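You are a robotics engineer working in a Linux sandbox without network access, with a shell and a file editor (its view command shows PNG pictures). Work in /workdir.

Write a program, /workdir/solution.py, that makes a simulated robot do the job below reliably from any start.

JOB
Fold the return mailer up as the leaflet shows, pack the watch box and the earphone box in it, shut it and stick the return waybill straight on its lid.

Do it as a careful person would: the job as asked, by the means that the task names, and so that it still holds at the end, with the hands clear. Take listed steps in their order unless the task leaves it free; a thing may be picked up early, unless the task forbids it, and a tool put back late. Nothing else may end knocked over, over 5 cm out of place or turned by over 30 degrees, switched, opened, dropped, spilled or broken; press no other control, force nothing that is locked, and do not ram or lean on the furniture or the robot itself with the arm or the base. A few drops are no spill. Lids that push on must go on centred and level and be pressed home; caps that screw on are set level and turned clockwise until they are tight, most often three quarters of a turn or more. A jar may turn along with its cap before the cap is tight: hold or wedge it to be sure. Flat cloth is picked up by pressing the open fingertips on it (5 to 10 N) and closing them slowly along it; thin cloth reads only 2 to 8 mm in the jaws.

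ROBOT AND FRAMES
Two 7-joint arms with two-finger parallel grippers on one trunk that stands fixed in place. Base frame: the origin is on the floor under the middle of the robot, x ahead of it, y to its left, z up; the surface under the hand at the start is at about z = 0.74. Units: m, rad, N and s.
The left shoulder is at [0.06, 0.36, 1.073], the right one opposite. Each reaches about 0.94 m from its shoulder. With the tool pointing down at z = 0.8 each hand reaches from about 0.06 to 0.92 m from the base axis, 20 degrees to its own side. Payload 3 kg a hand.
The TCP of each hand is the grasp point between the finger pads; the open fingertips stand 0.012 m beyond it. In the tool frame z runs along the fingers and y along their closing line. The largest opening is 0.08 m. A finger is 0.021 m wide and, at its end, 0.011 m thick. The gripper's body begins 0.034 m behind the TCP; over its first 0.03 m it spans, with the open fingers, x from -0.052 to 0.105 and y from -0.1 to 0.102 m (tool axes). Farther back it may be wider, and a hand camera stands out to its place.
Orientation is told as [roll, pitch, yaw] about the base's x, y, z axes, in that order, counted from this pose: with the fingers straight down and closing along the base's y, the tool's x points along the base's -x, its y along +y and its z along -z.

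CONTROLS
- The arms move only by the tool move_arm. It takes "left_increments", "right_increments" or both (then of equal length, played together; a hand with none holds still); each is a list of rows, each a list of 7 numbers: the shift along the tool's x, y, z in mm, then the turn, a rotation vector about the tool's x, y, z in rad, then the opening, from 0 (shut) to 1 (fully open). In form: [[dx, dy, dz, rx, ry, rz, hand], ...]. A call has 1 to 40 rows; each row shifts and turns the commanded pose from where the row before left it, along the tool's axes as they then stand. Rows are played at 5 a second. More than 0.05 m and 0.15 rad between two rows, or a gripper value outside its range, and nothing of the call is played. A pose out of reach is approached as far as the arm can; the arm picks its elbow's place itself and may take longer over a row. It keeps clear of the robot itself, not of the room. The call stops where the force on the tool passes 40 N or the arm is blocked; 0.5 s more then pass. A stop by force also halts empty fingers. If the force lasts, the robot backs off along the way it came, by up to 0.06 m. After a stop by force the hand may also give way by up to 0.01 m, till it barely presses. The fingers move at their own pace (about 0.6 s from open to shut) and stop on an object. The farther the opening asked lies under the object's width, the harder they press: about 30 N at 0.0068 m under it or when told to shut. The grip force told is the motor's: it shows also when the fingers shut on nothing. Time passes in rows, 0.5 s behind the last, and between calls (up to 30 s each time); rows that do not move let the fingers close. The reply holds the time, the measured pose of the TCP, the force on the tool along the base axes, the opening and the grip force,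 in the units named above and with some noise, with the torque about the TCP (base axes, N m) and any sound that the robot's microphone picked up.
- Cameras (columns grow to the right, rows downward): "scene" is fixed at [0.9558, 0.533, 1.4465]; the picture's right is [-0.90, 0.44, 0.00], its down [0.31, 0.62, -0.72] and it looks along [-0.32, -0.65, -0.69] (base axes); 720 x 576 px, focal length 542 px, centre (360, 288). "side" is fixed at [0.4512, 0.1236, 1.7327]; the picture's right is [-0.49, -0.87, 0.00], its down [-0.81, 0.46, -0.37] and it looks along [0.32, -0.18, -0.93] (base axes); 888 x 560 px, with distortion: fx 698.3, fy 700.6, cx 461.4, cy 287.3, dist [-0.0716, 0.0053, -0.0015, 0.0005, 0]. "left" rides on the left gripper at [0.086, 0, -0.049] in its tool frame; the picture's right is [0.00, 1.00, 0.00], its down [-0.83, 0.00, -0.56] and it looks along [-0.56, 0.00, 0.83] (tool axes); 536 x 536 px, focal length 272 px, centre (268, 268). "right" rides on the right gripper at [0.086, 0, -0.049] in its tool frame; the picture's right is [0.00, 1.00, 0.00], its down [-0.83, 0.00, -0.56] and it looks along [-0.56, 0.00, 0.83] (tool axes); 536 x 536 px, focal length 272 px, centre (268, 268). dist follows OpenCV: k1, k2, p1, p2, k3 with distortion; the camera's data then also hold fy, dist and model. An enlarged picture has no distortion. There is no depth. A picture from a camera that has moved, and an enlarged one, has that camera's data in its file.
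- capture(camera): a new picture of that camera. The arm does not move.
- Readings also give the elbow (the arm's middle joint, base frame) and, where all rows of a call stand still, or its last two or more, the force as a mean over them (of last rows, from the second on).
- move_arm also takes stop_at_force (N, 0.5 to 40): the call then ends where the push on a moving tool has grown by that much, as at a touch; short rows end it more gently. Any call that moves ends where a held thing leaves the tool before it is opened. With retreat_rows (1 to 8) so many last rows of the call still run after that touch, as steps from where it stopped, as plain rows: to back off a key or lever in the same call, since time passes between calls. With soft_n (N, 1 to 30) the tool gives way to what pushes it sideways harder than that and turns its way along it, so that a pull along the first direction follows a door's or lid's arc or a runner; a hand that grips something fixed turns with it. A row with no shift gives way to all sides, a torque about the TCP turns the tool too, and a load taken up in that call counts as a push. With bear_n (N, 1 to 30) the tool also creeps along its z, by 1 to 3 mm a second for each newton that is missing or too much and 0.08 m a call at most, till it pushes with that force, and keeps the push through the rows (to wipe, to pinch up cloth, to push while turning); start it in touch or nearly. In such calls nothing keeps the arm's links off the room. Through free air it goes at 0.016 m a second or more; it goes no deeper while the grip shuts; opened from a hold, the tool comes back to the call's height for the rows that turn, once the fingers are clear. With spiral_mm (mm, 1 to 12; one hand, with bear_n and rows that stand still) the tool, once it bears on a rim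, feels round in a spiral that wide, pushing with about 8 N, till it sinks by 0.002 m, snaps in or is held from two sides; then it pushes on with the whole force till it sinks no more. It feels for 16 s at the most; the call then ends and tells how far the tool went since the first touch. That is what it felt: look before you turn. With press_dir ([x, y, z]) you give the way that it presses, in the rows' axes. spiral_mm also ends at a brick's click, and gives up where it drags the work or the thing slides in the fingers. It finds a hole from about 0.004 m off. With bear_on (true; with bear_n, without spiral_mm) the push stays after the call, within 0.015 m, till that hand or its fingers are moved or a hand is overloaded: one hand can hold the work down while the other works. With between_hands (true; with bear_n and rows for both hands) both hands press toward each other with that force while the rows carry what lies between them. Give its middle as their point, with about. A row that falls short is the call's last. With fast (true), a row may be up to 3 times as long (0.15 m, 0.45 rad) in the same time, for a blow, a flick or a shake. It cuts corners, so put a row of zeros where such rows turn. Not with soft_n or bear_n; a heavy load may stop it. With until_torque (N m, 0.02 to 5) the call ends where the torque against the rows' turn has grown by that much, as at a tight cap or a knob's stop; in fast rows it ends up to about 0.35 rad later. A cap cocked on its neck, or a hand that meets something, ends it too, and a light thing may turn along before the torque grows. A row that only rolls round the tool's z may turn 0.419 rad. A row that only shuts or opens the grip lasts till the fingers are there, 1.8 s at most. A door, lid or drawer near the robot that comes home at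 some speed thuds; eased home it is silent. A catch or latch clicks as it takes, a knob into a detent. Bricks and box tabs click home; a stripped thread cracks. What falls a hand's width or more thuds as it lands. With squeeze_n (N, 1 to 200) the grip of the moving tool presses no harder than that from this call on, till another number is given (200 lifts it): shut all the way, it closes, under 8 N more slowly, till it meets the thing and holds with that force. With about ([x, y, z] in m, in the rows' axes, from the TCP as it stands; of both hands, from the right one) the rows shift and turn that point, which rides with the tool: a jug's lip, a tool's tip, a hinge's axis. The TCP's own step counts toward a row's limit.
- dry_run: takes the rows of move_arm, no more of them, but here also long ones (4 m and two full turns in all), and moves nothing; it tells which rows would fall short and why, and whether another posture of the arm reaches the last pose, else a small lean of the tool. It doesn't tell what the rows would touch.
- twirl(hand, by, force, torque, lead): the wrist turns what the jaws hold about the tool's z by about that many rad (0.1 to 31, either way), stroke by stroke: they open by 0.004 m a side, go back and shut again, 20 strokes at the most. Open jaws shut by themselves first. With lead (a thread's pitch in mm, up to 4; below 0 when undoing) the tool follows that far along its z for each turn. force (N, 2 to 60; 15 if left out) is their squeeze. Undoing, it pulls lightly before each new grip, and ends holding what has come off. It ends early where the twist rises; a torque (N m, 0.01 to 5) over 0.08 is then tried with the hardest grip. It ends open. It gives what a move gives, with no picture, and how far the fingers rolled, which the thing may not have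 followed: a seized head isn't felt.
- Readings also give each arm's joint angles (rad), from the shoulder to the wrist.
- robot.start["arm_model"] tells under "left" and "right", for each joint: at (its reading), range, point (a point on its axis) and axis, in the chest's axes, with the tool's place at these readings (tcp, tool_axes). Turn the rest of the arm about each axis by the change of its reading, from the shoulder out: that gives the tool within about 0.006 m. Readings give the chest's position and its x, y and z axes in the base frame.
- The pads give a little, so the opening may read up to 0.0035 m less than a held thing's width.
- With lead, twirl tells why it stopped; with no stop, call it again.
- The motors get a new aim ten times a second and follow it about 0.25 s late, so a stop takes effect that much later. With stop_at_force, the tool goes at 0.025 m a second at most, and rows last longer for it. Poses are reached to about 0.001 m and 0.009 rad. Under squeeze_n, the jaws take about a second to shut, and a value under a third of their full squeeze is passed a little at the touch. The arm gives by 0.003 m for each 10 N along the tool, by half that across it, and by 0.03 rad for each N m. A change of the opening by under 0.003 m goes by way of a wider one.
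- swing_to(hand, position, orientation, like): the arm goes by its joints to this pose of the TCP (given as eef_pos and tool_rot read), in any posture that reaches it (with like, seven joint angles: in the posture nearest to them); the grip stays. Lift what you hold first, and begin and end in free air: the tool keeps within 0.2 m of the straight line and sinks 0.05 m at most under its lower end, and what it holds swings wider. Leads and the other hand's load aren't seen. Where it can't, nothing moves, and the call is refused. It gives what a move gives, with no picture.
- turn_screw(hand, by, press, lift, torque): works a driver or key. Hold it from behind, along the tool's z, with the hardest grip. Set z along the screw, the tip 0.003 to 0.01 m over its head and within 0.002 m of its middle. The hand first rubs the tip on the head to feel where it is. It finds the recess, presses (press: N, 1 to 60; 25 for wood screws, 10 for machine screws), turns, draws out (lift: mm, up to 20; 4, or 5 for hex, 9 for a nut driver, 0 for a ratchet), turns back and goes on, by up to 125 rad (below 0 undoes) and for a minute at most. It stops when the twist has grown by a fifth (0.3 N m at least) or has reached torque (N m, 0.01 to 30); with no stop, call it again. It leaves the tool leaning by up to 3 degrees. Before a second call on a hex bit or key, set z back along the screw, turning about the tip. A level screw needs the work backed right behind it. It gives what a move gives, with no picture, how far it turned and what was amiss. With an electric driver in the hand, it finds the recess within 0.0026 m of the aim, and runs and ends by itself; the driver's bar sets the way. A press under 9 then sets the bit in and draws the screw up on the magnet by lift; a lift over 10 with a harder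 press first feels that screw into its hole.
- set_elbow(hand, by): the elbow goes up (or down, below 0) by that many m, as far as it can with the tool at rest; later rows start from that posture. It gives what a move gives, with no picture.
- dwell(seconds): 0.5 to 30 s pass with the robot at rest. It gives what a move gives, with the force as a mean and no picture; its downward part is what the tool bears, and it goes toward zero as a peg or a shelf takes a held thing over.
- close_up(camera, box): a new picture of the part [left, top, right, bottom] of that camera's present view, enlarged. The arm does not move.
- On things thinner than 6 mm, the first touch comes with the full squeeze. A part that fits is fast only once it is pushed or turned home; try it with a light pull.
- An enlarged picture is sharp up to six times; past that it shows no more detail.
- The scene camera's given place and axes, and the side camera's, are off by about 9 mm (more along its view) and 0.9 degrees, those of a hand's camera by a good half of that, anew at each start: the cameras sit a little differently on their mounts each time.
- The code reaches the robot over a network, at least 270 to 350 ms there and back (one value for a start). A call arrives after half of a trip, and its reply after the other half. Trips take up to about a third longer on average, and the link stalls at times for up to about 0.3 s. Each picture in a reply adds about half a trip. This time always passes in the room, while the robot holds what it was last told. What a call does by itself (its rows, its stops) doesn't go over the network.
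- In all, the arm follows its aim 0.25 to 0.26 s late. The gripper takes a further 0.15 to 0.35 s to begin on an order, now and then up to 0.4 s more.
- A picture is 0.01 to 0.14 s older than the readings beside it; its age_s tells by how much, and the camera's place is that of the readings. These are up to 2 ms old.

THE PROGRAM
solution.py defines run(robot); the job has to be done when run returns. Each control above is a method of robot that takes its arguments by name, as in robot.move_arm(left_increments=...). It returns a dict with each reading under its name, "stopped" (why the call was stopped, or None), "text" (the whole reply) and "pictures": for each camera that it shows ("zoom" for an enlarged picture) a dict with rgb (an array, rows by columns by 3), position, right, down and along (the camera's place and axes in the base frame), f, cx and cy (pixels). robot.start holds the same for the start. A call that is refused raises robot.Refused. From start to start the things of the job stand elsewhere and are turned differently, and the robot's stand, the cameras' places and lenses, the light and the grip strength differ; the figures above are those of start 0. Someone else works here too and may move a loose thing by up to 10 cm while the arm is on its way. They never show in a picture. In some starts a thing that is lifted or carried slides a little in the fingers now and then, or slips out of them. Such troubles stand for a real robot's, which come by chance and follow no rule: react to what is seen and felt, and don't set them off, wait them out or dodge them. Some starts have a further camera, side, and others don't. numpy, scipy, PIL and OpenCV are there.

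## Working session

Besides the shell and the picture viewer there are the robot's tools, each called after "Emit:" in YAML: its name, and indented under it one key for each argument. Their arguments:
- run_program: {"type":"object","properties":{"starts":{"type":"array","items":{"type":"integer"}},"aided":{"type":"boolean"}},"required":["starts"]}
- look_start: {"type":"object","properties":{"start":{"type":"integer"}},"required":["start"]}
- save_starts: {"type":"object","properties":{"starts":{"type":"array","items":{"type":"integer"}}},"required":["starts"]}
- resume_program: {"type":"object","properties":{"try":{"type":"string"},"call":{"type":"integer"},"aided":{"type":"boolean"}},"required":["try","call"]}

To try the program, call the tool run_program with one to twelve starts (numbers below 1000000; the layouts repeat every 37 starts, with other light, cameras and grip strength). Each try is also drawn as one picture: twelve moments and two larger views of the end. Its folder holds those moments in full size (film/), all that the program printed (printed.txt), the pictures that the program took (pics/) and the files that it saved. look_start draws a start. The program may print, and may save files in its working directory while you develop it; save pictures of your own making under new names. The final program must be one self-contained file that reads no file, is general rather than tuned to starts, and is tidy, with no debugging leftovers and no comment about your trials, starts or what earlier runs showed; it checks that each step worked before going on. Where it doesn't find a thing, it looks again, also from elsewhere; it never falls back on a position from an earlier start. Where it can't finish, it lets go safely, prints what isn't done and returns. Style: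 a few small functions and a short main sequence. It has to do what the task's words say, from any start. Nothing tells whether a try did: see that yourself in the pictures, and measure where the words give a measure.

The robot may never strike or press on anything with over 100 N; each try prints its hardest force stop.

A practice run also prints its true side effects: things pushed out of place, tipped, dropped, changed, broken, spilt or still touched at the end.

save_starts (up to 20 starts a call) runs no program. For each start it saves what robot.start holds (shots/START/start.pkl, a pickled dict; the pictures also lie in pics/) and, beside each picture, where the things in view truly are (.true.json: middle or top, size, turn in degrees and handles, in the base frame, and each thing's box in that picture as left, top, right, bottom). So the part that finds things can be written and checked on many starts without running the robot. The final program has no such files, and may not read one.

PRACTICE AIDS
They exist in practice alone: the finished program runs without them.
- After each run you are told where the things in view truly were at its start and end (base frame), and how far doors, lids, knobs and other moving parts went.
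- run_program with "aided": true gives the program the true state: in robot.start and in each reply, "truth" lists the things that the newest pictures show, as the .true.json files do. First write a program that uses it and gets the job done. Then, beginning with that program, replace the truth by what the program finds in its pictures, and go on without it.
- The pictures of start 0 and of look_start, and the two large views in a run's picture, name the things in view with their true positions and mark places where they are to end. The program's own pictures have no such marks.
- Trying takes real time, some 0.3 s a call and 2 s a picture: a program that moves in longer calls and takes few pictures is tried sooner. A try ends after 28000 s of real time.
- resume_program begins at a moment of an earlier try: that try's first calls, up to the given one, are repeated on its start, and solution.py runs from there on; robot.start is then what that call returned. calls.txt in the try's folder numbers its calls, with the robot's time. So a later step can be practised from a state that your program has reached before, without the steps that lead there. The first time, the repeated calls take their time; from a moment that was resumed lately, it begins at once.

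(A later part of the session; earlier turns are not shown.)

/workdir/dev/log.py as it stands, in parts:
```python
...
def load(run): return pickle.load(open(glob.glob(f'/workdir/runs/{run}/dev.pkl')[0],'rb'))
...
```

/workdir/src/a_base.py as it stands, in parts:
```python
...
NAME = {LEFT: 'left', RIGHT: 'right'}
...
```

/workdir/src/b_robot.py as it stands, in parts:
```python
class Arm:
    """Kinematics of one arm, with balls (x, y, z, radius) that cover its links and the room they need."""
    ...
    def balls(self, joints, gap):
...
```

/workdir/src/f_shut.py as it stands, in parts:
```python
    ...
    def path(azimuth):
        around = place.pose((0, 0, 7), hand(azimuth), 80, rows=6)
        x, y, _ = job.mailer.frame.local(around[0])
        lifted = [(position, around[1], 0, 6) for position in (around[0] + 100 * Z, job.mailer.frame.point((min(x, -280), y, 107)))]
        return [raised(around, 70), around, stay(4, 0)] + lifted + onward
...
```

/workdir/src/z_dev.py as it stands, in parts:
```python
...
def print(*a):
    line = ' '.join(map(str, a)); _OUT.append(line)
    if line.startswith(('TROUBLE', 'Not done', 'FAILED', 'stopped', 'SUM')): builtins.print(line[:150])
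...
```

```bash
cd /workdir; cat dev/log.py; for s in 17 2; do echo "#### $s"; sed -n '/locking the left/,$p' runs/066_start$s/dev.txt | cut -c1-300; done
```

```text
import sys,pickle,glob,numpy as np
np.set_printoptions(precision=2,suppress=True,linewidth=220)
def load(run): return pickle.load(open(glob.glob(f'/workdir/runs/{run}/dev.pkl')[0],'rb'))
if __name__=='__main__':
    d=load(sys.argv[1]); a,b=int(sys.argv[2]),int(sys.argv[3])
    for n,t,r in d['log']:
        if a<=n<=b:
            print(n,f'{t:.0f}s',r['stopped'] or '',r.get('sound',''))
            for s in('left','right'): print('    ',s[0],np.round(np.array(r[s+'_eef_pos'])*1000-[0,0,740]),np.round(np.degrees(r[s+'_tool_rot'])),'q',np.array(r[s+'_joint angles']),'F',np.array(r[s+'_contact_force']),'elbow',np.array(r[s+'_elbow']))
#### 17
== 504s #202 locking the left wall [526.4 -22.2 -89.4] 334.0
  522s nudged | back=83 Rbear=-6 Lfear=88 front=89 | M [526. -22.   2.] -89.0 1 | F 1.0 1.0 w 0.0 2.5
   ! 545s #213 stopped in row 40 (left hand): the held thing left the tool; the commanded pose is now the measured one
  548s down | Lbear=90 Linner=110 Ltop=59 Louter=90 back=82 Lfear=90 front=88 | M [526. -21.   1.] -89.0 0 | F 2.0 2.0 w 18.2 2.5
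  554s pressed 6 20.1 grip 6.8 | Lbear=90 Linner=115 Ltop=65 Louter=90 back=83 Lfear=90 front=89 | M [526. -23.   1.] -89.0 0 | F 18.0 2.0 w 9.0 2.5
   > 559s #216 heard: click, click
  559s pressed 6 18.5 grip 6.9 | Lbear=90 Linner=101 Ltop=80 Louter=90 back=84 Lfear=90 front=89 | M [526. -23.   1.] -90.0 0 | F 18.0 4.0 w 9.6 2.5
== 563s #221 folding the right ears [526.4 -22.2 -89.4] 334.0
  637s hooked | Lbear=90 Linner=101 Ltop=78 Louter=90 back=84 front=88 | M [546. 111.   1.] -90.0 0 | F 1.0 2.0 w 2.5 71.9
  681s see mailer  err [-0.5 -0.1  0.1] Rbear=80/84 Rfear=80/86 cpu 1.4
== 681s #272 raising the right wall [545.5 110.9 -89.9] 334.0
  702s on finger | Lbear=90 Linner=101 Ltop=78 Louter=90 Rinner=7 Rtop=8 Router=41 Rbear=84 Rfear=86 front=88 | M [545. 112.   1.] -90.0 0 | F 6.0 1.0 w 2.6 0.1
  715s see mailer  err [0.7 0.6 0.1] Router=42/41 cpu 1.8
== 715s #282 locking the right wall [544.7 112.6 -89.9] 334.0
  747s down | Lbear=90 Linner=102 Ltop=78 Louter=90 Rinner=68 Rtop=94 Router=89 Rbear=89 Rfear=90 front=88 | M [544. 110.   1.] -90.0 0 | F 6.0 7.0 w 2.5 20.3
  753s pressed 6 20.5 grip 7.7 | Lbear=90 Linner=102 Ltop=78 Louter=90 Rinner=80 Rtop=86 Router=89 back=86 Rbear=89 Rfear=90 front=88 | M [544. 110.   0.] -90.0 0 | F 5.0 16.0 w 2.5 20.6
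  758s pressed 6 19.0 grip 8.6 | Lbear=90 Linner=102 Ltop=78 Louter=90 Rinner=81 Rtop=85 Router=89 back=86 Rbear=89 Rfear=90 front=88 | M [544. 110.   0.] -90.0 0 | F 4.0 21.0 w 2.5 20.9
   ! 760s #294 stopped in row 7 (right hand): the held thing left the tool; the commanded pose is now the measured one
TROUBLE 760s #294 stopped in row 7 (right hand): the held thing left the tool; the commanded pose is now the measured one ['roll_side_wall:1023', 'seat_tabs:1039', 'move:260']
  760s at trouble | Lbear=90 Linner=102 Ltop=78 Louter=90 Rinner=82 Rtop=84 Router=89 Rbear=89 Rfear=90 front=88 | M [544. 109.   1.] -90.0 0 | F 2.0 1.0 w 2.5 19.4
   CHEAT Rinner 70 46.8
  834s down | Lbear=90 Linner=102 Ltop=78 Louter=90 Rinner=79 Rtop=87 Router=89 Rbear=89 Rfear=90 front=89 | M [543. 114.   1.] -90.0 0 | F 3.0 5.0 w 2.5 18.8
  839s pressed 6 20.7 grip 6.9 | Lbear=90 Linner=102 Ltop=78 Louter=90 Rinner=87 Rtop=81 Router=89 back=86 Rbear=89 Rfear=90 front=88 | M [543. 114.   0.] -90.0 0 | F 3.0 15.0 w 2.5 18.9
  844s pressed 6 19.6 grip 7.3 | Lbear=90 Linner=102 Ltop=78 Louter=90 Rinner=88 Rtop=80 Router=89 back=86 Rbear=89 Rfear=90 front=88 | M [543. 114.   0.] -90.0 0 | F 3.0 20.0 w 2.5 18.8
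   ! 847s #334 stopped in row 10 (right hand): the held thing left the tool; the commanded pose is now the measured one
TROUBLE 847s #334 stopped in row 10 (right hand): the held thing left the tool; the commanded pose is now the measured one ['roll_side_wall:1023', 'seat_tabs:1039', 'move:260']
  847s at trouble | Lbear=90 Linner=102 Ltop=78 Louter=90 Rinner=88 Rtop=80 Router=89 Rbear=89 Rfear=90 front=88 | M [543. 113.   2.] -90.0 1 | F 3.0 2.0 w 2.5 17.6
   CHEAT Rinner 71 52.0
  908s down | Lbear=90 Linner=102 Ltop=77 Louter=90 Rinner=90 Rtop=79 Router=89 Rbear=89 Rfear=90 front=88 | M [542. 116.   1.] -90.0 0 | F 3.0 3.0 w 2.5 17.8
  914s pressed 6 20.6 grip 7.2 | Lbear=90 Linner=102 Ltop=77 Louter=90 Rinner=97 Rtop=75 Router=89 back=86 Rbear=90 Rfear=90 front=88 | M [542. 116.   0.] -90.0 0 | F 3.0 13.0 w 2.5 16.2
  919s pressed 6 19.1 grip 8.2 | Lbear=90 Linner=102 Ltop=77 Louter=90 Rinner=96 Rtop=75 Router=89 back=86 Rbear=90 Rfear=90 front=88 | M [542. 117.   1.] -90.0 0 | F 1.0 17.0 w 2.5 16.6
   ! 922s #365 stopped in row 8 (right hand): the held thing left the tool; the commanded pose is now the measured one
TROUBLE 922s #365 stopped in row 8 (right hand): the held thing left the tool; the commanded pose is now the measured one ['roll_side_wall:1023', 'seat_tabs:1039', 'move:260']
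  922s at trouble | Lbear=90 Linner=102 Ltop=77 Louter=90 Rinner=98 Rtop=74 Router=89 Rbear=90 Rfear=90 front=88 | M [542. 115.   2.] -90.0 1 | F 1.0 1.0 w 2.5 14.6
   > 928s #368 left hand out of reach, approached as far as the arm can: row 4 (row 4: the arm would meet the other arm; short by 0.004 m and 0.0 rad)
   > 929s #369 left hand out of reach, approached as far as the arm can: row 1 (row 1: the arm would meet the other arm; short by 0.042 m and 0.0 rad)
TROUBLE 929s #369 an arm fell short ['roll_side_wall:1007', 'hold:777', 'find:690', 'park:680', 'go:347', 'move:266']
  929s at trouble | Lbear=90 Linner=102 Ltop=77 Louter=90 Rinner=57 Rtop=53 Router=50 Rbear=84 Rfear=87 front=83 | M [539. 117.   0.] -90.0 0 | F 1.0 1.0 w 27.7 38.9
   > 931s #370 left hand out of reach, approached as far as the arm can: row 4 (row 4: the arm would meet the other arm; short by 0.014 m and 0.0 rad)
   > 933s #371 left hand out of reach, approached as far as the arm can: row 4 (row 4: the arm would meet the other arm; short by 0.013 m and 0.0 rad)
   > 934s #372 left hand out of reach, approached as far as the arm can: row 1 (row 1: the arm would meet the other arm; short by 0.042 m and 0.0 rad)
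Not done: locking the right wall, packing the earphone box, packing the watch box, folding the tuck flap, folding the right wing, folding the left wing, shutting the lid, laying the waybill on the lid, pressing the waybill on
  934s end | Lbear=90 Linner=102 Ltop=77 Louter=90 Rinner=57 Rtop=53 Router=50 Rbear=84 Rfear=87 front=83 | M [539. 117.   0.] -90.0 0 | F 1.0 1.0 w 77.3 38.9
#### 2
== 483s #201 locking the left wall [488.2   9.4 -92.6] 285.0
  500s nudged | Lfear=89 Rbear=-6 back=83 front=88 | M [488.  10.   1.] -93.0 1 | F 1.0 1.0 w 0.3 2.8
   ! 515s #206 stopped in row 5 (left hand): the held thing left the tool; the commanded pose is now the measured one
  516s down | Linner=112 Ltop=58 Louter=90 Lbear=90 Lfear=90 back=82 front=87 | M [489.  12.   2.] -93.0 1 | F 3.0 4.0 w 18.7 2.8
  523s pressed 6 22.1 grip 11.3 | Linner=118 Ltop=62 Louter=90 Lbear=90 Lfear=90 back=83 front=88 | M [489.  10.   1.] -93.0 0 | F 20.0 4.0 w 8.9 2.8
  527s pressed 6 20.1 grip 11.6 | Linner=112 Ltop=68 Louter=90 Lbear=90 Lfear=90 back=83 front=88 | M [489.  10.   1.] -93.0 0 | F 24.0 3.0 w 9.0 2.8
  533s pressed 4 20.1 grip 12.2 | Linner=110 Ltop=70 Louter=90 Lbear=90 Lfear=90 back=83 front=88 | M [488.  10.   1.] -93.0 0 | F 22.0 3.0 w 9.0 2.8
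  537s pressed 4 19.4 grip 12.4 | Linner=104 Ltop=76 Louter=90 Lbear=90 Lfear=90 back=84 front=88 | M [489.   9.   1.] -93.0 1 | F 20.0 3.0 w 9.1 2.8
  543s pressed 9 19.6 grip 12.0 | Linner=104 Ltop=76 Louter=90 Lbear=90 Lfear=90 back=84 front=88 | M [488.  10.   1.] -93.0 0 | F 17.0 4.0 w 9.1 2.8
   > 547s #213 heard: click, click
  547s pressed 9 19.2 grip 12.2 | Linner=101 Ltop=80 Louter=90 Lbear=90 Lfear=90 back=84 front=88 | M [489.   9.   1.] -93.0 0 | F 21.0 4.0 w 9.1 2.8
== 551s #218 folding the right ears [488.2   9.4 -92.6] 285.0
  626s hooked | Linner=101 Ltop=78 Louter=90 Lbear=90 back=84 front=89 | M [526. 110.   1.] -90.0 0 | F 2.0 0.0 w 2.6 72.2
  672s see mailer  err [-0.4  0.1 -0.1] Rbear=80/75 Rfear=80/87 cpu 2.1
== 672s #274 raising the right wall [525.6 110.1 -90.1] 285.0
  698s on finger | Linner=101 Ltop=78 Louter=90 Lbear=90 Rbear=78 Rtop=9 Router=40 Rinner=8 Rfear=87 front=88 | M [525. 113.   1.] -90.0 0 | F 2.0 2.0 w 2.6 0.0
  711s see mailer  err [ 0.  -0.7  0.1] Router=42/40 cpu 1.5
== 711s #285 locking the right wall [525.  112.3 -89.9] 285.0
  744s down | Linner=101 Ltop=78 Louter=90 Lbear=90 Rbear=89 Rtop=91 Router=89 Rinner=73 Rfear=90 front=88 | M [524. 110.   1.] -90.0 0 | F 7.0 5.0 w 2.6 19.7
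  749s pressed 6 20.1 grip 6.2 | Linner=101 Ltop=78 Louter=90 Lbear=90 Rbear=89 back=85 Rtop=86 Router=89 Rinner=80 Rfear=90 front=88 | M [524. 110.   0.] -90.0 0 | F 6.0 16.0 w 2.6 20.8
  754s pressed 6 19.7 grip 5.9 | Linner=101 Ltop=78 Louter=90 Lbear=90 Rbear=89 back=85 Rtop=86 Router=89 Rinner=80 Rfear=90 front=88 | M [524. 111.   0.] -90.0 0 | F 6.0 20.0 w 2.6 20.8
  759s pressed 4 19.6 grip 4.7 | Linner=101 Ltop=78 Louter=90 Lbear=90 Rbear=89 back=85 Rtop=85 Router=89 Rinner=81 Rfear=90 front=88 | M [524. 110.   0.] -91.0 0 | F 4.0 15.0 w 2.6 20.8
  764s pressed 4 18.8 grip 5.0 | Linner=101 Ltop=78 Louter=90 Lbear=90 Rbear=89 back=85 Rtop=85 Router=89 Rinner=81 Rfear=90 front=88 | M [524. 110.   0.] -91.0 0 | F 4.0 18.0 w 2.6 21.0
  769s pressed 9 20.5 grip 8.7 | Linner=101 Ltop=78 Louter=90 Lbear=90 Rbear=89 back=85 Rtop=83 Router=89 Rinner=84 Rfear=90 front=88 | M [524. 109.   0.] -91.0 0 | F 6.0 15.0 w 2.6 19.7
  774s pressed 9 19.1 grip 9.0 | Linner=101 Ltop=78 Louter=90 Lbear=90 Rbear=89 back=85 Rtop=82 Router=89 Rinner=85 Rfear=90 front=88 | M [524. 110.   0.] -91.0 0 | F 4.0 18.0 w 2.6 19.9
TROUBLE 778s #306 the wall has sprung open again ['roll_side_wall:1025']
  778s at trouble | Linner=101 Ltop=78 Louter=90 Lbear=90 Rbear=83 Rtop=52 Router=50 Rinner=50 Rfear=87 front=88 | M [525. 111.   2.] -90.0 1 | F 1.0 1.0 w 2.6 30.0
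   CHEAT Rinner 70 49.7
  856s down | Linner=101 Ltop=78 Louter=90 Lbear=90 Rbear=89 Rtop=81 Router=89 Rinner=86 Rfear=90 front=88 | M [520. 112.   1.] -90.0 0 | F 5.0 5.0 w 2.5 18.9
  862s pressed 6 20.1 grip 4.2 | Linner=101 Ltop=78 Louter=90 Lbear=90 Rbear=89 back=84 Rtop=78 Router=89 Rinner=91 Rfear=90 front=88 | M [521. 112.   0.] -90.0 0 | F 5.0 14.0 w 2.5 18.1
  866s pressed 6 19.2 grip 4.8 | Linner=101 Ltop=78 Louter=90 Lbear=90 Rbear=89 back=84 Rtop=78 Router=89 Rinner=92 Rfear=90 front=88 | M [521. 113.   0.] -90.0 0 | F 4.0 17.0 w 2.5 18.0
  872s pressed 4 19.7 grip 5.4 | Linner=101 Ltop=78 Louter=90 Lbear=90 Rbear=90 back=84 Rtop=77 Router=89 Rinner=92 Rfear=90 front=88 | M [520. 112.   0.] -90.0 0 | F 5.0 15.0 w 2.5 17.8
  876s pressed 4 19.1 grip 4.5 | Linner=101 Ltop=78 Louter=90 Lbear=90 Rbear=89 back=84 Rtop=78 Router=89 Rinner=92 Rfear=90 front=88 | M [520. 112.   0.] -90.0 0 | F 3.0 17.0 w 2.5 17.8
  882s pressed 9 20.7 grip 8.5 | Linner=101 Ltop=78 Louter=90 Lbear=90 Rbear=90 back=84 Rtop=75 Router=90 Rinner=96 Rfear=90 front=88 | M [520. 112.   0.] -90.0 0 | F 5.0 16.0 w 2.5 16.6
  886s pressed 9 19.5 grip 7.9 | Linner=101 Ltop=78 Louter=90 Lbear=90 Rbear=90 back=84 Rtop=75 Router=89 Rinner=96 Rfear=90 front=88 | M [520. 113.   0.] -90.0 0 | F 2.0 18.0 w 2.5 16.5
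   > 890s #349 right hand out of reach, approached as far as the arm can: row 13 (row 13: the arm would meet the other arm; short by 0.009 m and 0.0 rad)
== 890s #353 packing the earphone box [520.6 113.3 -89.7] 285.0
   > 894s #354 right hand out of reach, approached as far as the arm can: row 1 (row 1: the arm would meet the other arm; short by 0.041 m and 0.0 rad)
TROUBLE 894s #354 an arm fell short ['pack:1080', 'make_room:1049', 'find_way:741', 'find:690', 'park:680', 'go:347', 'move:266']
  894s at trouble | Linner=102 Ltop=78 Louter=90 Lbear=90 Rbear=90 Rtop=70 Router=90 Rinner=109 Rfear=90 front=88 | M [520. 113.   1.] -90.0 0 | F 1.0 0.0 w 2.5 30.3
   > 896s #355 right hand out of reach, approached as far as the arm can: row 4 (row 4: the arm would meet the other arm; short by 0.013 m and 0.0 rad)
   CHEAT Rtop 77 49.6
   CHEAT Rinner 95 64.4
   ~ 991s earphone box moved [ 608.  309.  749. -155.] -> [509. -11. 770. 180.]
  991s lowered | Linner=102 Ltop=78 Louter=90 Lbear=90 Lfear=90 Rbear=83 back=84 Rinner=65 Rfear=87 front=88 | M [504. -11.   0.] -90.0 0 | F 0.0 0.0 w 50.8 80.3
   ~ 995s earphone box moved [509. -11. 770. 180.] -> [509. -11. 752. 180.]
  999s see earphone box  err [2.  3.1 9.9]  cpu 0.8
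   packed? earphone box [-3.5  6.8  0. ] -80 0.66
== 999s #408 packing the watch box [504.2 -11.4 -90.1] 285.0
   ~ 1036s earphone box moved [509. -11. 752. 180.] -> [510. -39. 752. 179.]
  1088s lowered | Linner=102 Ltop=78 Louter=90 Lbear=90 Lfear=90 Rbear=82 back=84 Rinner=65 Rfear=87 front=88 | M [506. -39.   0.] -90.0 0 | F 1.0 0.0 w 49.4 80.3
   ~ 1092s watch box moved [385. 329. 749.   9.] -> [499. -39. 770. -90.]
  1095s see watch box  err [1.5 7.  1.3]  cpu 0.5
   packed? watch box [-6.8 -5.1  0. ] 2 0.74
== 1095s #453 folding the tuck flap [505.5 -38.9 -90.2] 285.0
  1146s see mailer  err [ 0.2 -0.2 -0.4] tuck=45/46 cpu 2.3
== 1146s #474 folding the right wing [506.2 -37.2 -90.4] 285.0
  1185s see mailer  err [ 1.1 -0.4 -0.6] Rwing=100/102 cpu 2.5
== 1185s #483 folding the left wing [506.1 -37.4 -90.6] 285.0
   ~ 1222s watch box moved [499. -39. 770. -90.] -> [477. -36. 771. -94.]
  1257s see mailer  err [-0.1 -1.9  0.3] Rwing=99/86 Lwing=101/102 cpu 2.6
== 1257s #515 shutting the lid [505.9 -37.9 -90.7] 285.0
   ~ 1265s watch box moved [477. -36. 771. -94.] -> [499. -35. 770. -91.]
   ~ 1265s earphone box moved [510. -39. 752. 179.] -> [ 518.  -35.  752. -180.]
  1296s bent | Linner=103 Ltop=76 Louter=90 Rwing=86 Rbear=87 lid=9 back=90 Lwing=101 tuck=112 Rinner=66 front=88 | M [517. -36.   0.] -89.0 0 | F 0.0 5.0 w 79.8 44.0
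   ~ 1300s earphone box moved [ 518.  -35.  752. -180.] -> [510. -36. 752. 180.]
   ! 1300s #531 stopped in row 16 (right hand): the force on the tool passed its limit at 43 N (the readings are from after the stop); the commanded pose is now the measured one
TROUBLE 1300s #531 stopped in row 16 (right hand): the force on the tool passed its limit at 43 N (the readings are from after the stop); the commanded pose is now the measured one ['shut_lid:1154', 'move:260']
  1300s at trouble | Linner=104 Ltop=76 Louter=90 Rwing=88 Rbear=91 lid=18 back=91 Lwing=101 tuck=115 Rinner=91 front=89 | M [505. -36.   1.] -90.0 0 | F 0.0 5.0 w 79.8 50.6
   ~ 1304s watch box moved [499. -35. 770. -91.] -> [491. -36. 770. -92.]
  1330s bent | Linner=104 Ltop=76 Louter=90 Rwing=88 Rbear=88 lid=10 back=91 Lwing=101 tuck=112 Rinner=78 front=89 | M [505. -36.   0.] -90.0 0 | F 0.0 5.0 w 79.8 45.0
   ~ 1334s watch box moved [491. -36. 770. -92.] -> [481. -35. 771. -92.]
   ~ 1334s earphone box moved [510. -36. 752. 180.] -> [498. -36. 753. 179.]
   ! 1334s #545 stopped in row 16 (right hand): the force on the tool passed its limit at 43 N (the readings are from after the stop); the commanded pose is now the measured one
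TROUBLE 1334s #545 stopped in row 16 (right hand): the force on the tool passed its limit at 43 N (the readings are from after the stop); the commanded pose is now the measured one ['shut_lid:1154', 'move:260']
  1334s at trouble | Linner=104 Ltop=76 Louter=90 Rwing=91 Rbear=91 lid=20 back=91 Lwing=101 tuck=115 Rinner=103 front=89 | M [491. -35.   1.] -90.0 0 | F 1.0 5.0 w 79.8 52.2
  1369s bent | Linner=104 Ltop=76 Louter=90 Rwing=91 Rbear=88 lid=11 back=91 Lwing=101 tuck=113 Rinner=78 front=89 | M [491. -35.   0.] -91.0 0 | F 0.0 5.0 w 79.8 45.1
   ~ 1373s watch box moved [481. -35. 771. -92.] -> [470. -33. 770. -92.]
   ~ 1373s earphone box moved [498. -36. 753. 179.] -> [486. -33. 752. 179.]
   ! 1373s #561 stopped in row 16 (right hand): the force on the tool passed its limit at 50 N (the readings are from after the stop); the commanded pose is now the measured one
TROUBLE 1373s #561 stopped in row 16 (right hand): the force on the tool passed its limit at 50 N (the readings are from after the stop); the commanded pose is now the measured one ['shut_lid:1154', 'move:260']
  1373s at trouble | Linner=104 Ltop=76 Louter=90 Rwing=95 Rbear=90 lid=20 back=91 Lwing=101 tuck=115 Rinner=92 front=89 | M [478. -33.   0.] -91.0 0 | F 0.0 7.0 w 79.8 49.8
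  1407s bent | Linner=104 Ltop=76 Louter=90 Rwing=96 Rbear=88 lid=11 back=91 Lwing=101 tuck=112 Rinner=78 front=89 | M [477. -34.   0.] -91.0 0 | F 0.0 5.0 w 79.8 45.2
   ~ 1411s watch box moved [470. -33. 770. -92.] -> [455. -32. 770. -92.]
   ~ 1411s earphone box moved [486. -33. 752. 179.] -> [472. -33. 752. 179.]
   ! 1411s #577 stopped in row 17 (right hand): the force on the tool passed its limit at 40 N (the readings are from after the stop); the commanded pose is now the measured one
TROUBLE 1411s #577 stopped in row 17 (right hand): the force on the tool passed its limit at 40 N (the readings are from after the stop); the commanded pose is now the measured one ['shut_lid:1154', 'move:260']
  1411s at trouble | Linner=104 Ltop=76 Louter=90 Rwing=99 Rbear=90 lid=22 back=91 Lwing=101 tuck=115 Rinner=98 front=89 | M [464. -33.   0.] -91.0 0 | F 1.0 8.0 w 79.8 50.1
stopped
```

```bash
cd /workdir; ls -l --time-style=full-iso runs/066_*/dev.txt runs/066_*/calls.txt | awk '{print $7,$9}'; python3 dev/log.py 066_start21 352 362; python3 dev/log.py 066_start17 367 369;  for s in 9 14 0; do echo "#### $s"; grep -E '^==|TROUBLE|  [>!] |CHEAT' runs/066_start$s/dev.txt | cut -c1-200; done
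```

```text
00:00:00.000000000 runs/066_start0/calls.txt
18:15:46.771695030 runs/066_start0/dev.txt
00:00:00.000000000 runs/066_start14/calls.txt
18:17:46.187677402 runs/066_start14/dev.txt
00:00:00.000000000 runs/066_start17/calls.txt
18:18:41.024948737 runs/066_start17/dev.txt
00:00:00.000000000 runs/066_start2/calls.txt
18:38:38.467456609 runs/066_start2/dev.txt
00:00:00.000000000 runs/066_start21/calls.txt
18:37:48.085658471 runs/066_start21/dev.txt
00:00:00.000000000 runs/066_start9/calls.txt
18:26:19.260528604 runs/066_start9/dev.txt
352 914s  
     l [477. 222.  52.] [  1. -12. -90.] q [ 0.49  0.32 -0.11  2.55  0.89  0.28 -2.04] F [-1.2  0.2  1. ] elbow [0.22 0.29 1.34]
     r [538.  43.  31.] [1. 0. 0.] q [ 0.19  0.79  0.52  1.87 -0.62  0.64  1.08] F [-3.   0.5 16.4] elbow [ 0.33 -0.27  1.25]
353 919s  
     l [477. 221.  52.] [  1. -12. -91.] q [ 0.5   0.32 -0.11  2.55  0.88  0.28 -2.04] F [ 1.  -4.8  0.9] elbow [0.22 0.29 1.34]
     r [537.  42.  33.] [ 1. -0. -0.] q [ 0.2   0.79  0.51  1.87 -0.61  0.64  1.09] F [-4.8 -0.8 16.4] elbow [ 0.32 -0.27  1.25]
354 924s  
     l [477. 222.  52.] [  1. -12. -90.] q [ 0.49  0.32 -0.11  2.55  0.89  0.28 -2.04] F [-0.9 -0.3 -0.5] elbow [0.22 0.29 1.34]
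     r [538.  43.  32.] [ 1.  0. -0.] q [ 0.2   0.79  0.51  1.87 -0.61  0.64  1.08] F [-1.2 -1.1 17.9] elbow [ 0.32 -0.27  1.24]
355 928s  
     l [477. 222.  52.] [  1. -12. -90.] q [ 0.49  0.32 -0.11  2.55  0.89  0.28 -2.04] F [-0.5  0.   0.1] elbow [0.22 0.28 1.35]
     r [537.  40. 154.] [0. 0. 0.] q [ 0.08  0.55  0.66  1.92 -0.45  0.82  0.99] F [-0.2 -0.9  0.1] elbow [ 0.27 -0.29  1.31]
360 932s  
     l [477. 222.  52.] [  1. -12. -90.] q [ 0.49  0.32 -0.11  2.55  0.89  0.28 -2.04] F [-0.7 -1.   1. ] elbow [0.22 0.28 1.35]
     r [537.  40. 160.] [0. 0. 0.] q [ 0.08  0.54  0.67  1.92 -0.45  0.83  0.98] F [-0.4  0.2 -0.9] elbow [ 0.28 -0.29  1.31]
361 934s  
     l [477. 222.  52.] [  1. -12. -90.] q [ 0.49  0.32 -0.11  2.55  0.89  0.28 -2.04] F [-0.4 -0.6  0.5] elbow [0.22 0.28 1.35]
     r [537.  40. 161.] [0. 0. 0.] q [ 0.08  0.54  0.67  1.92 -0.44  0.84  0.98] F [ 1.1 -0.5  0.8] elbow [ 0.28 -0.29  1.31]
362 936s  
     l [469. 222.  54.] [ 10. -12. -92.] q [-0.18  0.36  0.57  2.66  0.76 -0.08 -2.01] F [ 0.2 -0.2 -1. ] elbow [0.24 0.35 1.34]
     r [537.  40. 161.] [0. 0. 0.] q [ 0.08  0.54  0.67  1.92 -0.44  0.83  0.98] F [-1.1  0.1 -0.1] elbow [ 0.28 -0.29  1.31]
367 926s  
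     l [470. 197.  54.] [ 10. -12. -92.] q [ 0.57  0.34 -0.04  2.53  1.39  0.11 -2.43] F [ 0.1 -0.2 -0.5] elbow [0.22 0.26 1.34]
     r [540.  18. 121.] [1. 0. 0.] q [ 0.19  0.54  0.49  1.98 -0.37  0.71  0.9 ] F [-0.3  0.5 -0.9] elbow [ 0.27 -0.28  1.31]
368 928s  
     l [469. 198.  63.] [ 10. -12. -92.] q [ 0.58  0.3  -0.06  2.56  1.33  0.12 -2.37] F [ 0.3 -0.2  0.1] elbow [0.2  0.27 1.35]
     r [540.  18. 121.] [1. 0. 0.] q [ 0.19  0.54  0.49  1.98 -0.37  0.71  0.9 ] F [-0.5 -0.3  1.2] elbow [ 0.27 -0.28  1.31]
369 929s  
     l [469. 198.  62.] [ 10. -12. -92.] q [ 0.58  0.3  -0.06  2.55  1.33  0.12 -2.37] F [-0.9  0.5  0.4] elbow [0.2  0.27 1.35]
     r [540.  18. 121.] [1. 0. 0.] q [ 0.19  0.54  0.49  1.98 -0.37  0.71  0.9 ] F [-0.4 -0.5  0.4] elbow [ 0.27 -0.28  1.31]
#### 9
== 0s #0 finding the things
   CHEAT pose
== 16s #10 raising the front wall [ 569.8  -93.9 -114.6] 434.0
== 164s #61 creasing the back wall [ 529.8 -114.5  -92.3] 434.0
== 238s #87 raising the back wall [ 525.5 -108.4  -90. ] 434.0
== 312s #116 folding the left ears [514.2 -78.  -93.1] 434.0
== 447s #173 raising the left wall [527.  -82.7 -90. ] 434.0
== 483s #183 locking the left wall [527.5 -82.8 -90.1] 434.0
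   > 534s #195 heard: click, click
   > 538s #196 left hand out of reach, approached as far as the arm can: row 13 (row 13: the arm would meet the other arm; short by 0.014 m and 0.0 rad)
== 538s #200 folding the right ears [527.5 -82.8 -90.1] 434.0
   > 542s #201 left hand out of reach, approached as far as the arm can: row 1 (row 1: the arm would meet the other arm; short by 0.04 m and 0.0 rad)
TROUBLE 542s #201 an arm fell short ['fold_ears:940', 'work_way:905', 'find_way:741', 'find:690', 'park:680', 'go:347', 'move:266']
   > 544s #202 left hand out of reach, approached as far as the arm can: row 4 (row 4: the arm would meet the other arm; short by 0.014 m and 0.0 rad)
== 656s #250 raising the right wall [544.9 -19.1 -90.2] 434.0
== 691s #260 locking the right wall [544.6 -17.7 -90.2] 434.0
TROUBLE 761s #281 the wall has sprung open again ['roll_side_wall:1025']
   CHEAT Rinner 68 48.7
== 872s #328 packing the earphone box [539.9 -15.4 -90.5] 434.0
TROUBLE 958s #370 the mailer has been moved ['pack:1093', 'approach:701']
   > 965s #371 heard: thud
   CHEAT pose
   CHEAT Rinner 98 63.7
   CHEAT Rtop 80 50.2
   CHEAT pose
   CHEAT pose
TROUBLE 1043s #410 the earphone box is not in the jaws ['pack:1091']
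   CHEAT pose
   CHEAT pose
TROUBLE 1090s #431 the earphone box is not in the jaws ['pack:1091']
   CHEAT pose
   CHEAT pose
TROUBLE 1136s #452 the earphone box is not in the jaws ['pack:1091']
#### 14
== 0s #0 finding the things
== 12s #10 raising the front wall [ 466.  -161.   -77.4] 334.0
== 118s #44 creasing the back wall [ 432.7 -103.1  -89.5] 334.0
== 198s #75 raising the back wall [494.4 -79.9 -89.8] 334.0
   ! 242s #94 stopped in row 6 (left hand): the force on the tool passed its limit at 40 N (the readings are from after the stop); the commanded pose is now the measured one
TROUBLE 242s #94 stopped in row 6 (left hand): the force on the tool passed its limit at 40 N (the readings are from after the stop); the commanded pose is now the measured one ['overbend_back_wall:92
== 313s #123 folding the left ears [513.6 -68.2 -93.4] 334.0
== 438s #177 raising the left wall [527.6 -72.  -88.8] 334.0
== 474s #187 locking the left wall [526.2 -71.8 -88.9] 334.0
   > 548s #205 left hand out of reach, approached as far as the arm can: row 13 (row 13: the arm would meet the other arm; short by 0.016 m and 0.0 rad)
== 548s #209 folding the right ears [526.3 -71.7 -88.9] 334.0
   > 552s #210 left hand out of reach, approached as far as the arm can: row 1 (row 1: the arm would meet the other arm; short by 0.038 m and 0.0 rad)
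TROUBLE 552s #210 an arm fell short ['fold_ears:940', 'work_way:905', 'find_way:741', 'find:690', 'park:680', 'go:347', 'move:266']
   > 554s #211 left hand out of reach, approached as far as the arm can: row 4 (row 4: the arm would meet the other arm; short by 0.012 m and 0.0 rad)
   CHEAT Linner 98 62.6
   CHEAT Ltop 81 48.6
   ! 616s #246 stopped in row 7 (left hand): the force on the tool passed its limit at 55 N (the readings are from after the stop); the commanded pose is now the measured one
TROUBLE 616s #246 stopped in row 7 (left hand): the force on the tool passed its limit at 55 N (the readings are from after the stop); the commanded pose is now the measured one ['fold_ears:941', 'car
== 726s #296 raising the right wall [544.7  73.5 -90.2] 334.0
#### 0
== 0s #0 finding the things
== 14s #10 raising the front wall [679.1 -89.1 126.5] 484.0
== 326s #125 creasing the back wall [582.9 -84.1 266.4] 484.0
== 402s #154 raising the back wall [559.8 -79.7 270.1] 484.0
== 462s #178 folding the left ears [543.  -77.2 265.7] 484.0
== 557s #214 raising the left wall [558.9 -80.9 269.9] 484.0
== 593s #224 locking the left wall [558.9 -82.2 270.1] 484.0
   ! 656s #247 stopped in row 5 (left hand): the held thing left the tool; the commanded pose is now the measured one
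TROUBLE 656s #247 stopped in row 5 (left hand): the held thing left the tool; the commanded pose is now the measured one ['roll_side_wall:1023', 'seat_tabs:1039', 'move:260']
   > 714s #279 left hand out of reach, approached as far as the arm can: row 14 (row 14: the arm is stretched; short by 0.009 m and 0.035 rad)
TROUBLE 714s #279 an arm fell short ['roll_side_wall:1010', 'nudge_back_wall:1000', 'visit:355', 'go:347', 'move:266']
   ! 812s #323 stopped in row 4 (left hand): the held thing left the tool; the commanded pose is now the measured one
TROUBLE 812s #323 stopped in row 4 (left hand): the held thing left the tool; the commanded pose is now the measured one ['roll_side_wall:1023', 'seat_tabs:1039', 'move:260']
   ! 907s #364 stopped in row 4 (left hand): the held thing left the tool; the commanded pose is now the measured one
TROUBLE 907s #364 stopped in row 4 (left hand): the held thing left the tool; the commanded pose is now the measured one ['roll_side_wall:1023', 'seat_tabs:1039', 'move:260']
```

```bash
cd /workdir; cat dev/fake.py | head -80; cat > dev/meet.py <<'E'
import sys,pickle,glob,numpy as np
sys.path.insert(0,'/workdir'); import solution as S
from log import load
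np.set_printoptions(precision=0,suppress=True,linewidth=220)
N=len(S.Arm.HAND)
def name(i): return 'hand%d'%i if i<N else 'finger' if i<N+6 else 'fore%d'%(i-N-6)
for run in sys.argv[1:]:
    d=load(run); model=list(d['states'].values())[0]['model']
    for n,t,r in d['log']:
        ex=' '.join(r.get('extra',[]))
        st={**r,'arm_model':model}; arms={s:S.Arm(st,s) for s in S.NAME}
        b={s:arms[s].balls(np.array(r[S.NAME[s]+'_joint angles']),r[S.NAME[s]+'_grip_width']*1000) for s in S.NAME}
        D=S.cdist(b[-1][:,:3],b[1][:,:3])-b[-1][:,3:]-b[1][:,3]; i,j=np.unravel_index(D.argmin(),D.shape)
        if 'meet' in ex or D.min()<25: print(run,n,'MEET' if 'meet' in ex else '    ',round(D.min()),name(i),name(j))
E
cd dev; python3 meet.py 066_start21 066_start17 066_start2 066_start9 066_start14 066_start0
```

```text
import sys,pickle,json,numpy as np,cv2,traceback
sys.path.insert(0,'/workdir'); import solution as S
from scipy.spatial.transform import Rotation as Rot
BALL=['body']*16+['neck']*4+['plug']*2+['block']*2+['cam']*3+['finger']*6+['wrist','wristB','linkA','linkB','linkC','linkD','linkE','fore','fore','flange','upper','elbow']
class Fake:
    class Refused(Exception): pass
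    def __init__(s,start=17,verbose=True):
        st=pickle.load(open(f'/workdir/shots/{start}/start.pkl','rb')); st.pop('truth',None); s.start=st; s.v=verbose
        s.arm={h:S.Arm(st,h) for h in S.NAME}; s.q={h:np.array(st[S.NAME[h]+'_joint angles']) for h in S.NAME}
        s.c={h:s.arm[h].forward(s.q[h])[:2] for h in S.NAME}; s.g={h:80 for h in S.NAME}; s.t=0; s.log=[]; s.minw=51; s.balls=[]; s.worst=(9,999); s.start=dict(st,**s.reply())
    def reply(s):
        r={'stopped':None,'text':'heard: click, click','time':s.t,'pictures':s.start['pictures']}
        for h,n in S.NAME.items():
            p,R=s.c[h]; r.update({n+'_eef_pos':p/1000,n+'_tool_rot':Rot.from_matrix(R@S.DOWN.T).as_euler('xyz'),n+'_joint angles':s.q[h],n+'_grip_width':max(s.g[h],getattr(s,'minw',2.5) if h<0 and 'pack' in where() and 'make_room' not in where() else 2.5)/1000,n+'_contact_force':np.zeros(3),n+'_gripper_force':0})
        return r
    def move_arm(s,**k):
        rows={h:k[n+'_increments'] for h,n in S.NAME.items() if n+'_increments' in k}; room=(9,); cl=999; fast=0; who=0
        for i in range(len(next(iter(rows.values())))):
            for h,rr in rows.items():
                r=np.array(rr[i]); assert np.linalg.norm(r[:3])<=50 and np.linalg.norm(r[3:6])<=.15,r
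                p,R=s.c[h]; s.c[h]=(p+R@r[:3],R@cv2.Rodrigues(r[3:6])[0]); s.g[h]=r[6]*80
                q,e=s.arm[h].solve(s.q[h],*s.c[h]); fast=max(fast,abs(q-s.q[h]).max()); s.q[h]=q; L=s.arm[h].limits; d=np.minimum(q-L[:,0],L[:,1]-q); room=min(room,(round(float(d.min()),2),S.NAME[h][0]+str(d.argmin()+1)))
            a,b=[s.arm[h].balls(s.q[h],s.g[h]) for h in S.NAME]; D=np.linalg.norm(a[:,None,:3]-b[None,:,:3],axis=2)-a[:,None,3]-b[None,:,3]; who=(divmod(int(D.argmin()),len(b)) if D.min()<cl else who); cl=min(cl,D.min()); s.t+=.2; s.balls+=[np.vstack([x,np.c_[s.c[h][0]+np.array([(u,v,-38) for u in (-12,12) for v in (-96,96)])@s.c[h][1].T,[5]*4]]) for h,x in zip(S.NAME,(a,b))]
        s.t+=.85; s.wat=(where(),room) if room[0]<s.worst[0] else getattr(s,'wat',0); s.wcl=(where(),[BALL[i] for i in who]) if cl<s.worst[1] else getattr(s,'wcl',0); s.worst=(min(s.worst[0],room[0]),min(s.worst[1],cl))
        if s.v and (room[0]<.15 or cl<45 or fast>.35 or s.v>1): print(f'{s.t:.0f}s',where(),'room',room,'clear',round(cl),[BALL[i] for i in who],'fast',round(fast,2),np.round(s.q[-1],1).tolist(),np.round(s.q[1],1).tolist())
        return s.reply()
    def dwell(s,seconds): s.t+=seconds+.3; return s.reply()
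    def swing_to(s,hand,position,orientation,like):
        h=1 if hand=='right' else -1; s.c[h]=(np.array(position)*1000,Rot.from_euler('xyz',orientation).as_matrix()@S.DOWN); s.q[h],e=s.arm[h].solve(np.array(like),*s.c[h],30); s.t+=2.5; s.v and print('  swing',hand,where(),s.q[h].round(1).tolist()); return s.reply()
def where(e=None):
    F=traceback.extract_stack() if e is None else traceback.extract_tb(e.__traceback__)
    return '>'.join(f'{f.name}:{f.lineno}' for f in F if 'solution' in f.filename and f.name not in('move','go','main','run','visit','arrange','swing'))
def trial(fn,verbose=True,start=17):
    R=Fake(start,verbose); b=S.Bot(R)
    try: fn(b); ok='ok'
    except S.Trouble as e: ok=f'TROUBLE {e} {where(e)} {LASTR[0]} {np.round(R.q[-1],1).tolist()} {np.round(R.q[1],1).tolist()}'
    print(ok,f'{R.t:.0f}s',np.round(R.worst,2).tolist()); return R
_reh=S.Bot.rehearse; LASTR=[None]
def _rehearse(s,plan): r=_reh(s,plan); LASTR[0]=np.round(r,2).tolist(); return r
S.Bot.rehearse=_rehearse
066_start21 360 MEET 37 fore2 hand21
066_start21 361 MEET 37 fore2 hand21
066_start17 368 MEET 31 fore3 fore1
066_start17 369 MEET 31 fore3 fore1
066_start17 370 MEET 31 fore3 fore1
066_start17 371 MEET 31 fore3 fore1
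066_start17 372 MEET 31 fore3 fore1
066_start2 349 MEET 29 fore2 hand21
066_start2 354 MEET 29 fore2 hand21
066_start2 355 MEET 29 fore2 hand21
066_start9 196 MEET 28 hand20 fore2
066_start9 201 MEET 28 hand20 fore2
066_start9 202 MEET 28 hand20 fore2
066_start14 205 MEET 27 hand20 fore2
066_start14 210 MEET 28 hand20 fore2
066_start14 211 MEET 28 hand20 fore2
```

```bash
cd /workdir; sed -n '/== 198s/,/== 313s/p;/== 474s/,/616s at/p' runs/066_start14/dev.txt | cut -c1-230; echo; sed -n '/== 593s/,/656s at/p' runs/066_start0/dev.txt | cut -c1-230; echo; sed -n '/== 483s/,/== 538/p;/== 872s/,/958s at/p' runs/066_start9/dev.txt | cut -c1-230; python3 dev/log.py 066_start14 93 94
```

```text
== 198s #75 raising the back wall [494.4 -79.9 -89.8] 334.0
  198s see earphone box  err [ 0.9 -3.2  1.5]  cpu 0.7
   ~ 210s watch box moved [512. 186. 749.   3.] -> [514. 194. 749.   0.]
  221s see mailer  err [ 0.1 -0.3  0. ]  cpu 1.4
   ! 242s #94 stopped in row 6 (left hand): the force on the tool passed its limit at 40 N (the readings are from after the stop); the commanded pose is now the measured one
TROUBLE 242s #94 stopped in row 6 (left hand): the force on the tool passed its limit at 40 N (the readings are from after the stop); the commanded pose is now the measured one ['overbend_back_wall:925', 'move:260']
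  242s at trouble | front=66 | M [522. -69.   1.] -92.0 0 | F 2.0 3.0 w 79.9 0.0
  256s see earphone box  err [ 0.4 -4.2  1.6]  cpu 0.6
  256s see mailer  err [ 0.1 -1.   0.6]  cpu 1.7
  294s flat | Lbear=-18 Rbear=-18 back=144 lid=7 | M [515. -68.   0.] -93.0 0 | F 19.0 26.0 w 79.8 0.1
  313s see mailer  err [-0.4 -0.2  0.6] Lbear=0/-9 Rbear=0/-9 cpu 1.8
== 313s #123 folding the left ears [513.6 -68.2 -93.4] 334.0
== 474s #187 locking the left wall [526.2 -71.8 -88.9] 334.0
  491s nudged | Rbear=-9 front=89 back=85 Lfear=88 lid=6 | M [527. -71.   2.] -89.0 1 | F 1.0 3.0 w 0.3 2.7
  514s down | Linner=75 Ltop=89 Lbear=89 Louter=89 front=89 back=85 Lfear=90 | M [527. -69.   1.] -89.0 0 | F 6.0 4.0 w 19.1 2.7
  520s pressed 6 19.2 grip 5.5 | Linner=84 Ltop=83 Lbear=89 Louter=89 front=89 back=85 Lfear=90 | M [527. -70.   0.] -89.0 0 | F 16.0 4.0 w 20.2 2.7
  524s pressed 6 18.9 grip 5.6 | Linner=84 Ltop=83 Lbear=89 Louter=89 front=88 back=85 Lfear=90 | M [527. -70.   0.] -89.0 0 | F 21.0 4.0 w 20.2 2.7
  530s pressed 4 19.4 grip 4.7 | Linner=84 Ltop=83 Lbear=89 Louter=89 front=88 back=85 Lfear=90 | M [527. -69.   0.] -89.0 0 | F 15.0 5.0 w 20.0 2.7
  534s pressed 4 18.9 grip 5.4 | Linner=84 Ltop=83 Lbear=89 Louter=89 front=88 back=85 Lfear=90 | M [527. -70.   0.] -89.0 0 | F 20.0 3.0 w 20.1 2.7
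  540s pressed 9 20.0 grip 8.0 | Linner=92 Ltop=78 Lbear=90 Louter=90 front=88 back=84 Lfear=90 | M [527. -69.   0.] -89.0 0 | F 15.0 5.0 w 17.8 2.7
  544s pressed 9 19.0 grip 9.1 | Linner=91 Ltop=78 Lbear=89 Louter=89 front=89 back=84 Lfear=90 | M [527. -70.   0.] -89.0 0 | F 18.0 2.0 w 18.1 2.7
   > 548s #205 left hand out of reach, approached as far as the arm can: row 13 (row 13: the arm would meet the other arm; short by 0.016 m and 0.0 rad)
== 548s #209 folding the right ears [526.3 -71.7 -88.9] 334.0
   > 552s #210 left hand out of reach, approached as far as the arm can: row 1 (row 1: the arm would meet the other arm; short by 0.038 m and 0.0 rad)
TROUBLE 552s #210 an arm fell short ['fold_ears:940', 'work_way:905', 'find_way:741', 'find:690', 'park:680', 'go:347', 'move:266']
  552s at trouble | Linner=108 Ltop=70 Lbear=90 Louter=90 front=89 Lfear=90 lid=6 | M [527. -71.   1.] -89.0 0 | F 1.0 1.0 w 30.3 2.7
   > 554s #211 left hand out of reach, approached as far as the arm can: row 4 (row 4: the arm would meet the other arm; short by 0.012 m and 0.0 rad)
   CHEAT Linner 98 62.6
   CHEAT Ltop 81 48.6
  581s see earphone box  err [ 0.6 -3.5  1.5]  cpu 0.5
   ! 616s #246 stopped in row 7 (left hand): the force on the tool passed its limit at 55 N (the readings are from after the stop); the commanded pose is now the measured one
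TROUBLE 616s #246 stopped in row 7 (left hand): the force on the tool passed its limit at 55 N (the readings are from after the stop); the commanded pose is now the measured one ['fold_ears:941', 'carry:794', 'hold:784', 'move:260
  616s at trouble | Linner=64 Ltop=40 Lbear=81 Louter=51 front=66 back=80 Lfear=90 lid=6 | M [527. -71.   0.] -89.0 0 | F 2.0 2.0 w 59.7 79.7

== 593s #224 locking the left wall [558.9 -82.2 270.1] 484.0
  622s nudged | back=81 front=88 | M [558. -82.   2.] -90.0 1 | F 1.0 1.0 w 0.1 2.7
  644s down | Lbear=89 back=79 Louter=89 Ltop=44 Linner=112 front=88 Lfear=90 | M [558. -80.   1.] -90.0 0 | F 12.0 5.0 w 22.2 2.7
  649s pressed 6 21.9 grip 4.8 | Lbear=89 back=82 Louter=89 Ltop=58 Linner=110 front=88 Lfear=90 | M [558. -81.   1.] -90.0 0 | F 21.0 6.0 w 19.2 2.7
  654s pressed 6 20.5 grip 4.6 | Lbear=89 back=82 Louter=89 Ltop=68 Linner=100 front=88 Lfear=90 | M [558. -81.   1.] -90.0 0 | F 23.0 4.0 w 19.4 2.7
   ! 656s #247 stopped in row 5 (left hand): the held thing left the tool; the commanded pose is now the measured one
TROUBLE 656s #247 stopped in row 5 (left hand): the held thing left the tool; the commanded pose is now the measured one ['roll_side_wall:1023', 'seat_tabs:1039', 'move:260']
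  656s at trouble | Lbear=90 back=83 Louter=90 Ltop=65 Linner=108 front=88 Lfear=90 | M [558. -81.   1.] -90.0 1 | F 2.0 2.0 w 14.7 2.7

== 483s #183 locking the left wall [527.5 -82.8 -90.1] 434.0
  501s nudged | Rbear=-6 Lfear=88 back=83 front=88 | M [527. -83.   2.] -90.0 1 | F 1.0 1.0 w 0.3 2.7
  523s down | Linner=112 Ltop=51 Louter=89 Lfear=90 back=80 front=88 Lbear=89 | M [527. -82.   1.] -89.0 0 | F 7.0 5.0 w 19.9 2.7
  529s pressed 6 20.5 grip 4.6 | Linner=116 Ltop=63 Louter=90 Lfear=90 back=83 front=88 Lbear=90 | M [527. -84.   1.] -90.0 0 | F 19.0 3.0 w 9.1 2.7
   > 534s #195 heard: click, click
  534s pressed 6 18.3 grip 5.4 | Linner=101 Ltop=80 Louter=90 Lfear=90 back=84 front=88 Lbear=90 | M [527. -84.   1.] -90.0 0 | F 20.0 1.0 w 9.2 2.7
   > 538s #196 left hand out of reach, approached as far as the arm can: row 13 (row 13: the arm would meet the other arm; short by 0.014 m and 0.0 rad)
== 538s #200 folding the right ears [527.5 -82.8 -90.1] 434.0
== 872s #328 packing the earphone box [539.9 -15.4 -90.5] 434.0
  888s see mailer  err [ 0.7  2.7 -0.6] Rinner=98/107 Rtop=81/70 cpu 1.6
  888s see watch box  err [1.4 2.8 0.4]  cpu 0.4
  888s see mailer  err [ 0.4  2.9 -0.6] Rinner=98/107 Rtop=81/70 cpu 1.6
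   ~ 930s earphone box moved [805.  52. 749. 159.] -> [758.  71. 749. 160.]
  958s moved? mailer True true [ 36.5   6.3 -12.8]
TROUBLE 958s #370 the mailer has been moved ['pack:1093', 'approach:701']
  958s at trouble | Rtop=50 Linner=101 Ltop=78 Louter=90 Lfear=90 back=85 Lbear=90 | M [468. -53.   0.] -77.0 0 | F 1.0 0.0 w 51.0 80.0
93 241s  
     l [527. 134.  16.] [  0. -12. -90.] q [-0.41  0.74  0.68  2.27 -0.82  0.32 -0.65] F [-4.2  2.4 18.4] elbow [0.32 0.42 1.26]
     r [ 828. -104.  218.] [  0. -22.   0.] q [ 0.39  0.78 -0.07  1.31 -0.12  0.69  0.43] F [-0.8  0.7 -0.2] elbow [ 0.32 -0.26  1.24]
94 242s stopped in row 6 (left hand): the force on the tool passed its limit at 40 N (the readings are from after the stop); the commanded pose is now the measured one 
     l [526. 133.  18.] [  0. -12. -90.] q [-0.41  0.74  0.68  2.27 -0.82  0.33 -0.66] F [-0.8  0.2  1.5] elbow [0.32 0.41 1.26]
     r [ 804. -102.  133.] [  0. -23.  -0.] q [ 0.41  0.83 -0.09  1.47 -0.14  0.48  0.48] F [ 0.6 -0.6  2.8] elbow [ 0.33 -0.25  1.22]
```

```bash
cd /workdir; ls runs/066_start21 runs/066_start21/film; cat dev/sh.py; cat dev/ev.py | head -50
```

```text
runs/066_start21:
calls.txt
dev.pkl
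dev.txt
film
film.png
pics
printed.txt
solution.py

runs/066_start21/film:
00_0s.png
01_114s.png
02_354s.png
03_555s.png
04_845s.png
05_1001s.png
06_1097s.png
07_1171s.png
08_1313s.png
09_1388s.png
10_1432s.png
11_1457s.png
import sys; sys.path.insert(0,'/workdir/dev')
from rep import *
r,n=sys.argv[1],int(sys.argv[2]); name=sys.argv[3] if len(sys.argv)>3 else 'mailer'
t=[t for t in tracks(r,name) if t['n']==n][0]; V=views(r,t); m=mk(t,t['after'])
show(V,[m]+([true_mailer(t)] if name=='mailer' else []),m.colour,cols=2,w=520,crop=(260,0))
# replay the mailer's tracks with the present vision code
import sys; sys.path.insert(0,'/workdir/dev')
from rep import *
def one(a):
    r,i=a; t=tracks(r,'mailer','track')[i]; E=S.Eyes.__new__(S.Eyes); E.views=views(r,t); m=mk(t,t['before']); T=true_mailer(t)
    fresh={S.KEY[n] for n,u in t['truth'].items() if n in S.KEY and t['t']-u['t']<8}
    ok=S._track(E,m,t['folds']); e=[m.state[k]-T.state[k] for k in POSE]; e[2]=wrap(e[2])
    bad=' '.join(f'{S.short(k)}={m.state.get(k,0):.0f}/{T.state[k]:.0f}'+'*'*(k in t['folds']) for k in fresh if abs(m.state.get(k,0)-T.state[k])>12)
    return r,t['n'],ok,np.round(e,1),bad,S.Match(E.views,m).agreement()
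if __name__=='__main__':
    from multiprocessing import Pool
    jobs=[(r,i) for r in sys.argv[1:] for i,t in enumerate(tracks(r,'mailer','track')) if t['before'].get('front') or t['folds']]
    out=Pool(2).map(one,jobs)
    for o in out:
        if o[4] or not o[2] or abs(o[3]).max()>2.5: print(*o[:5],round(o[5],2))
    print(len(out),'rms',np.sqrt((np.array([o[3] for o in out])**2).mean(0)),'min agreement',min(o[5] for o in out))
```

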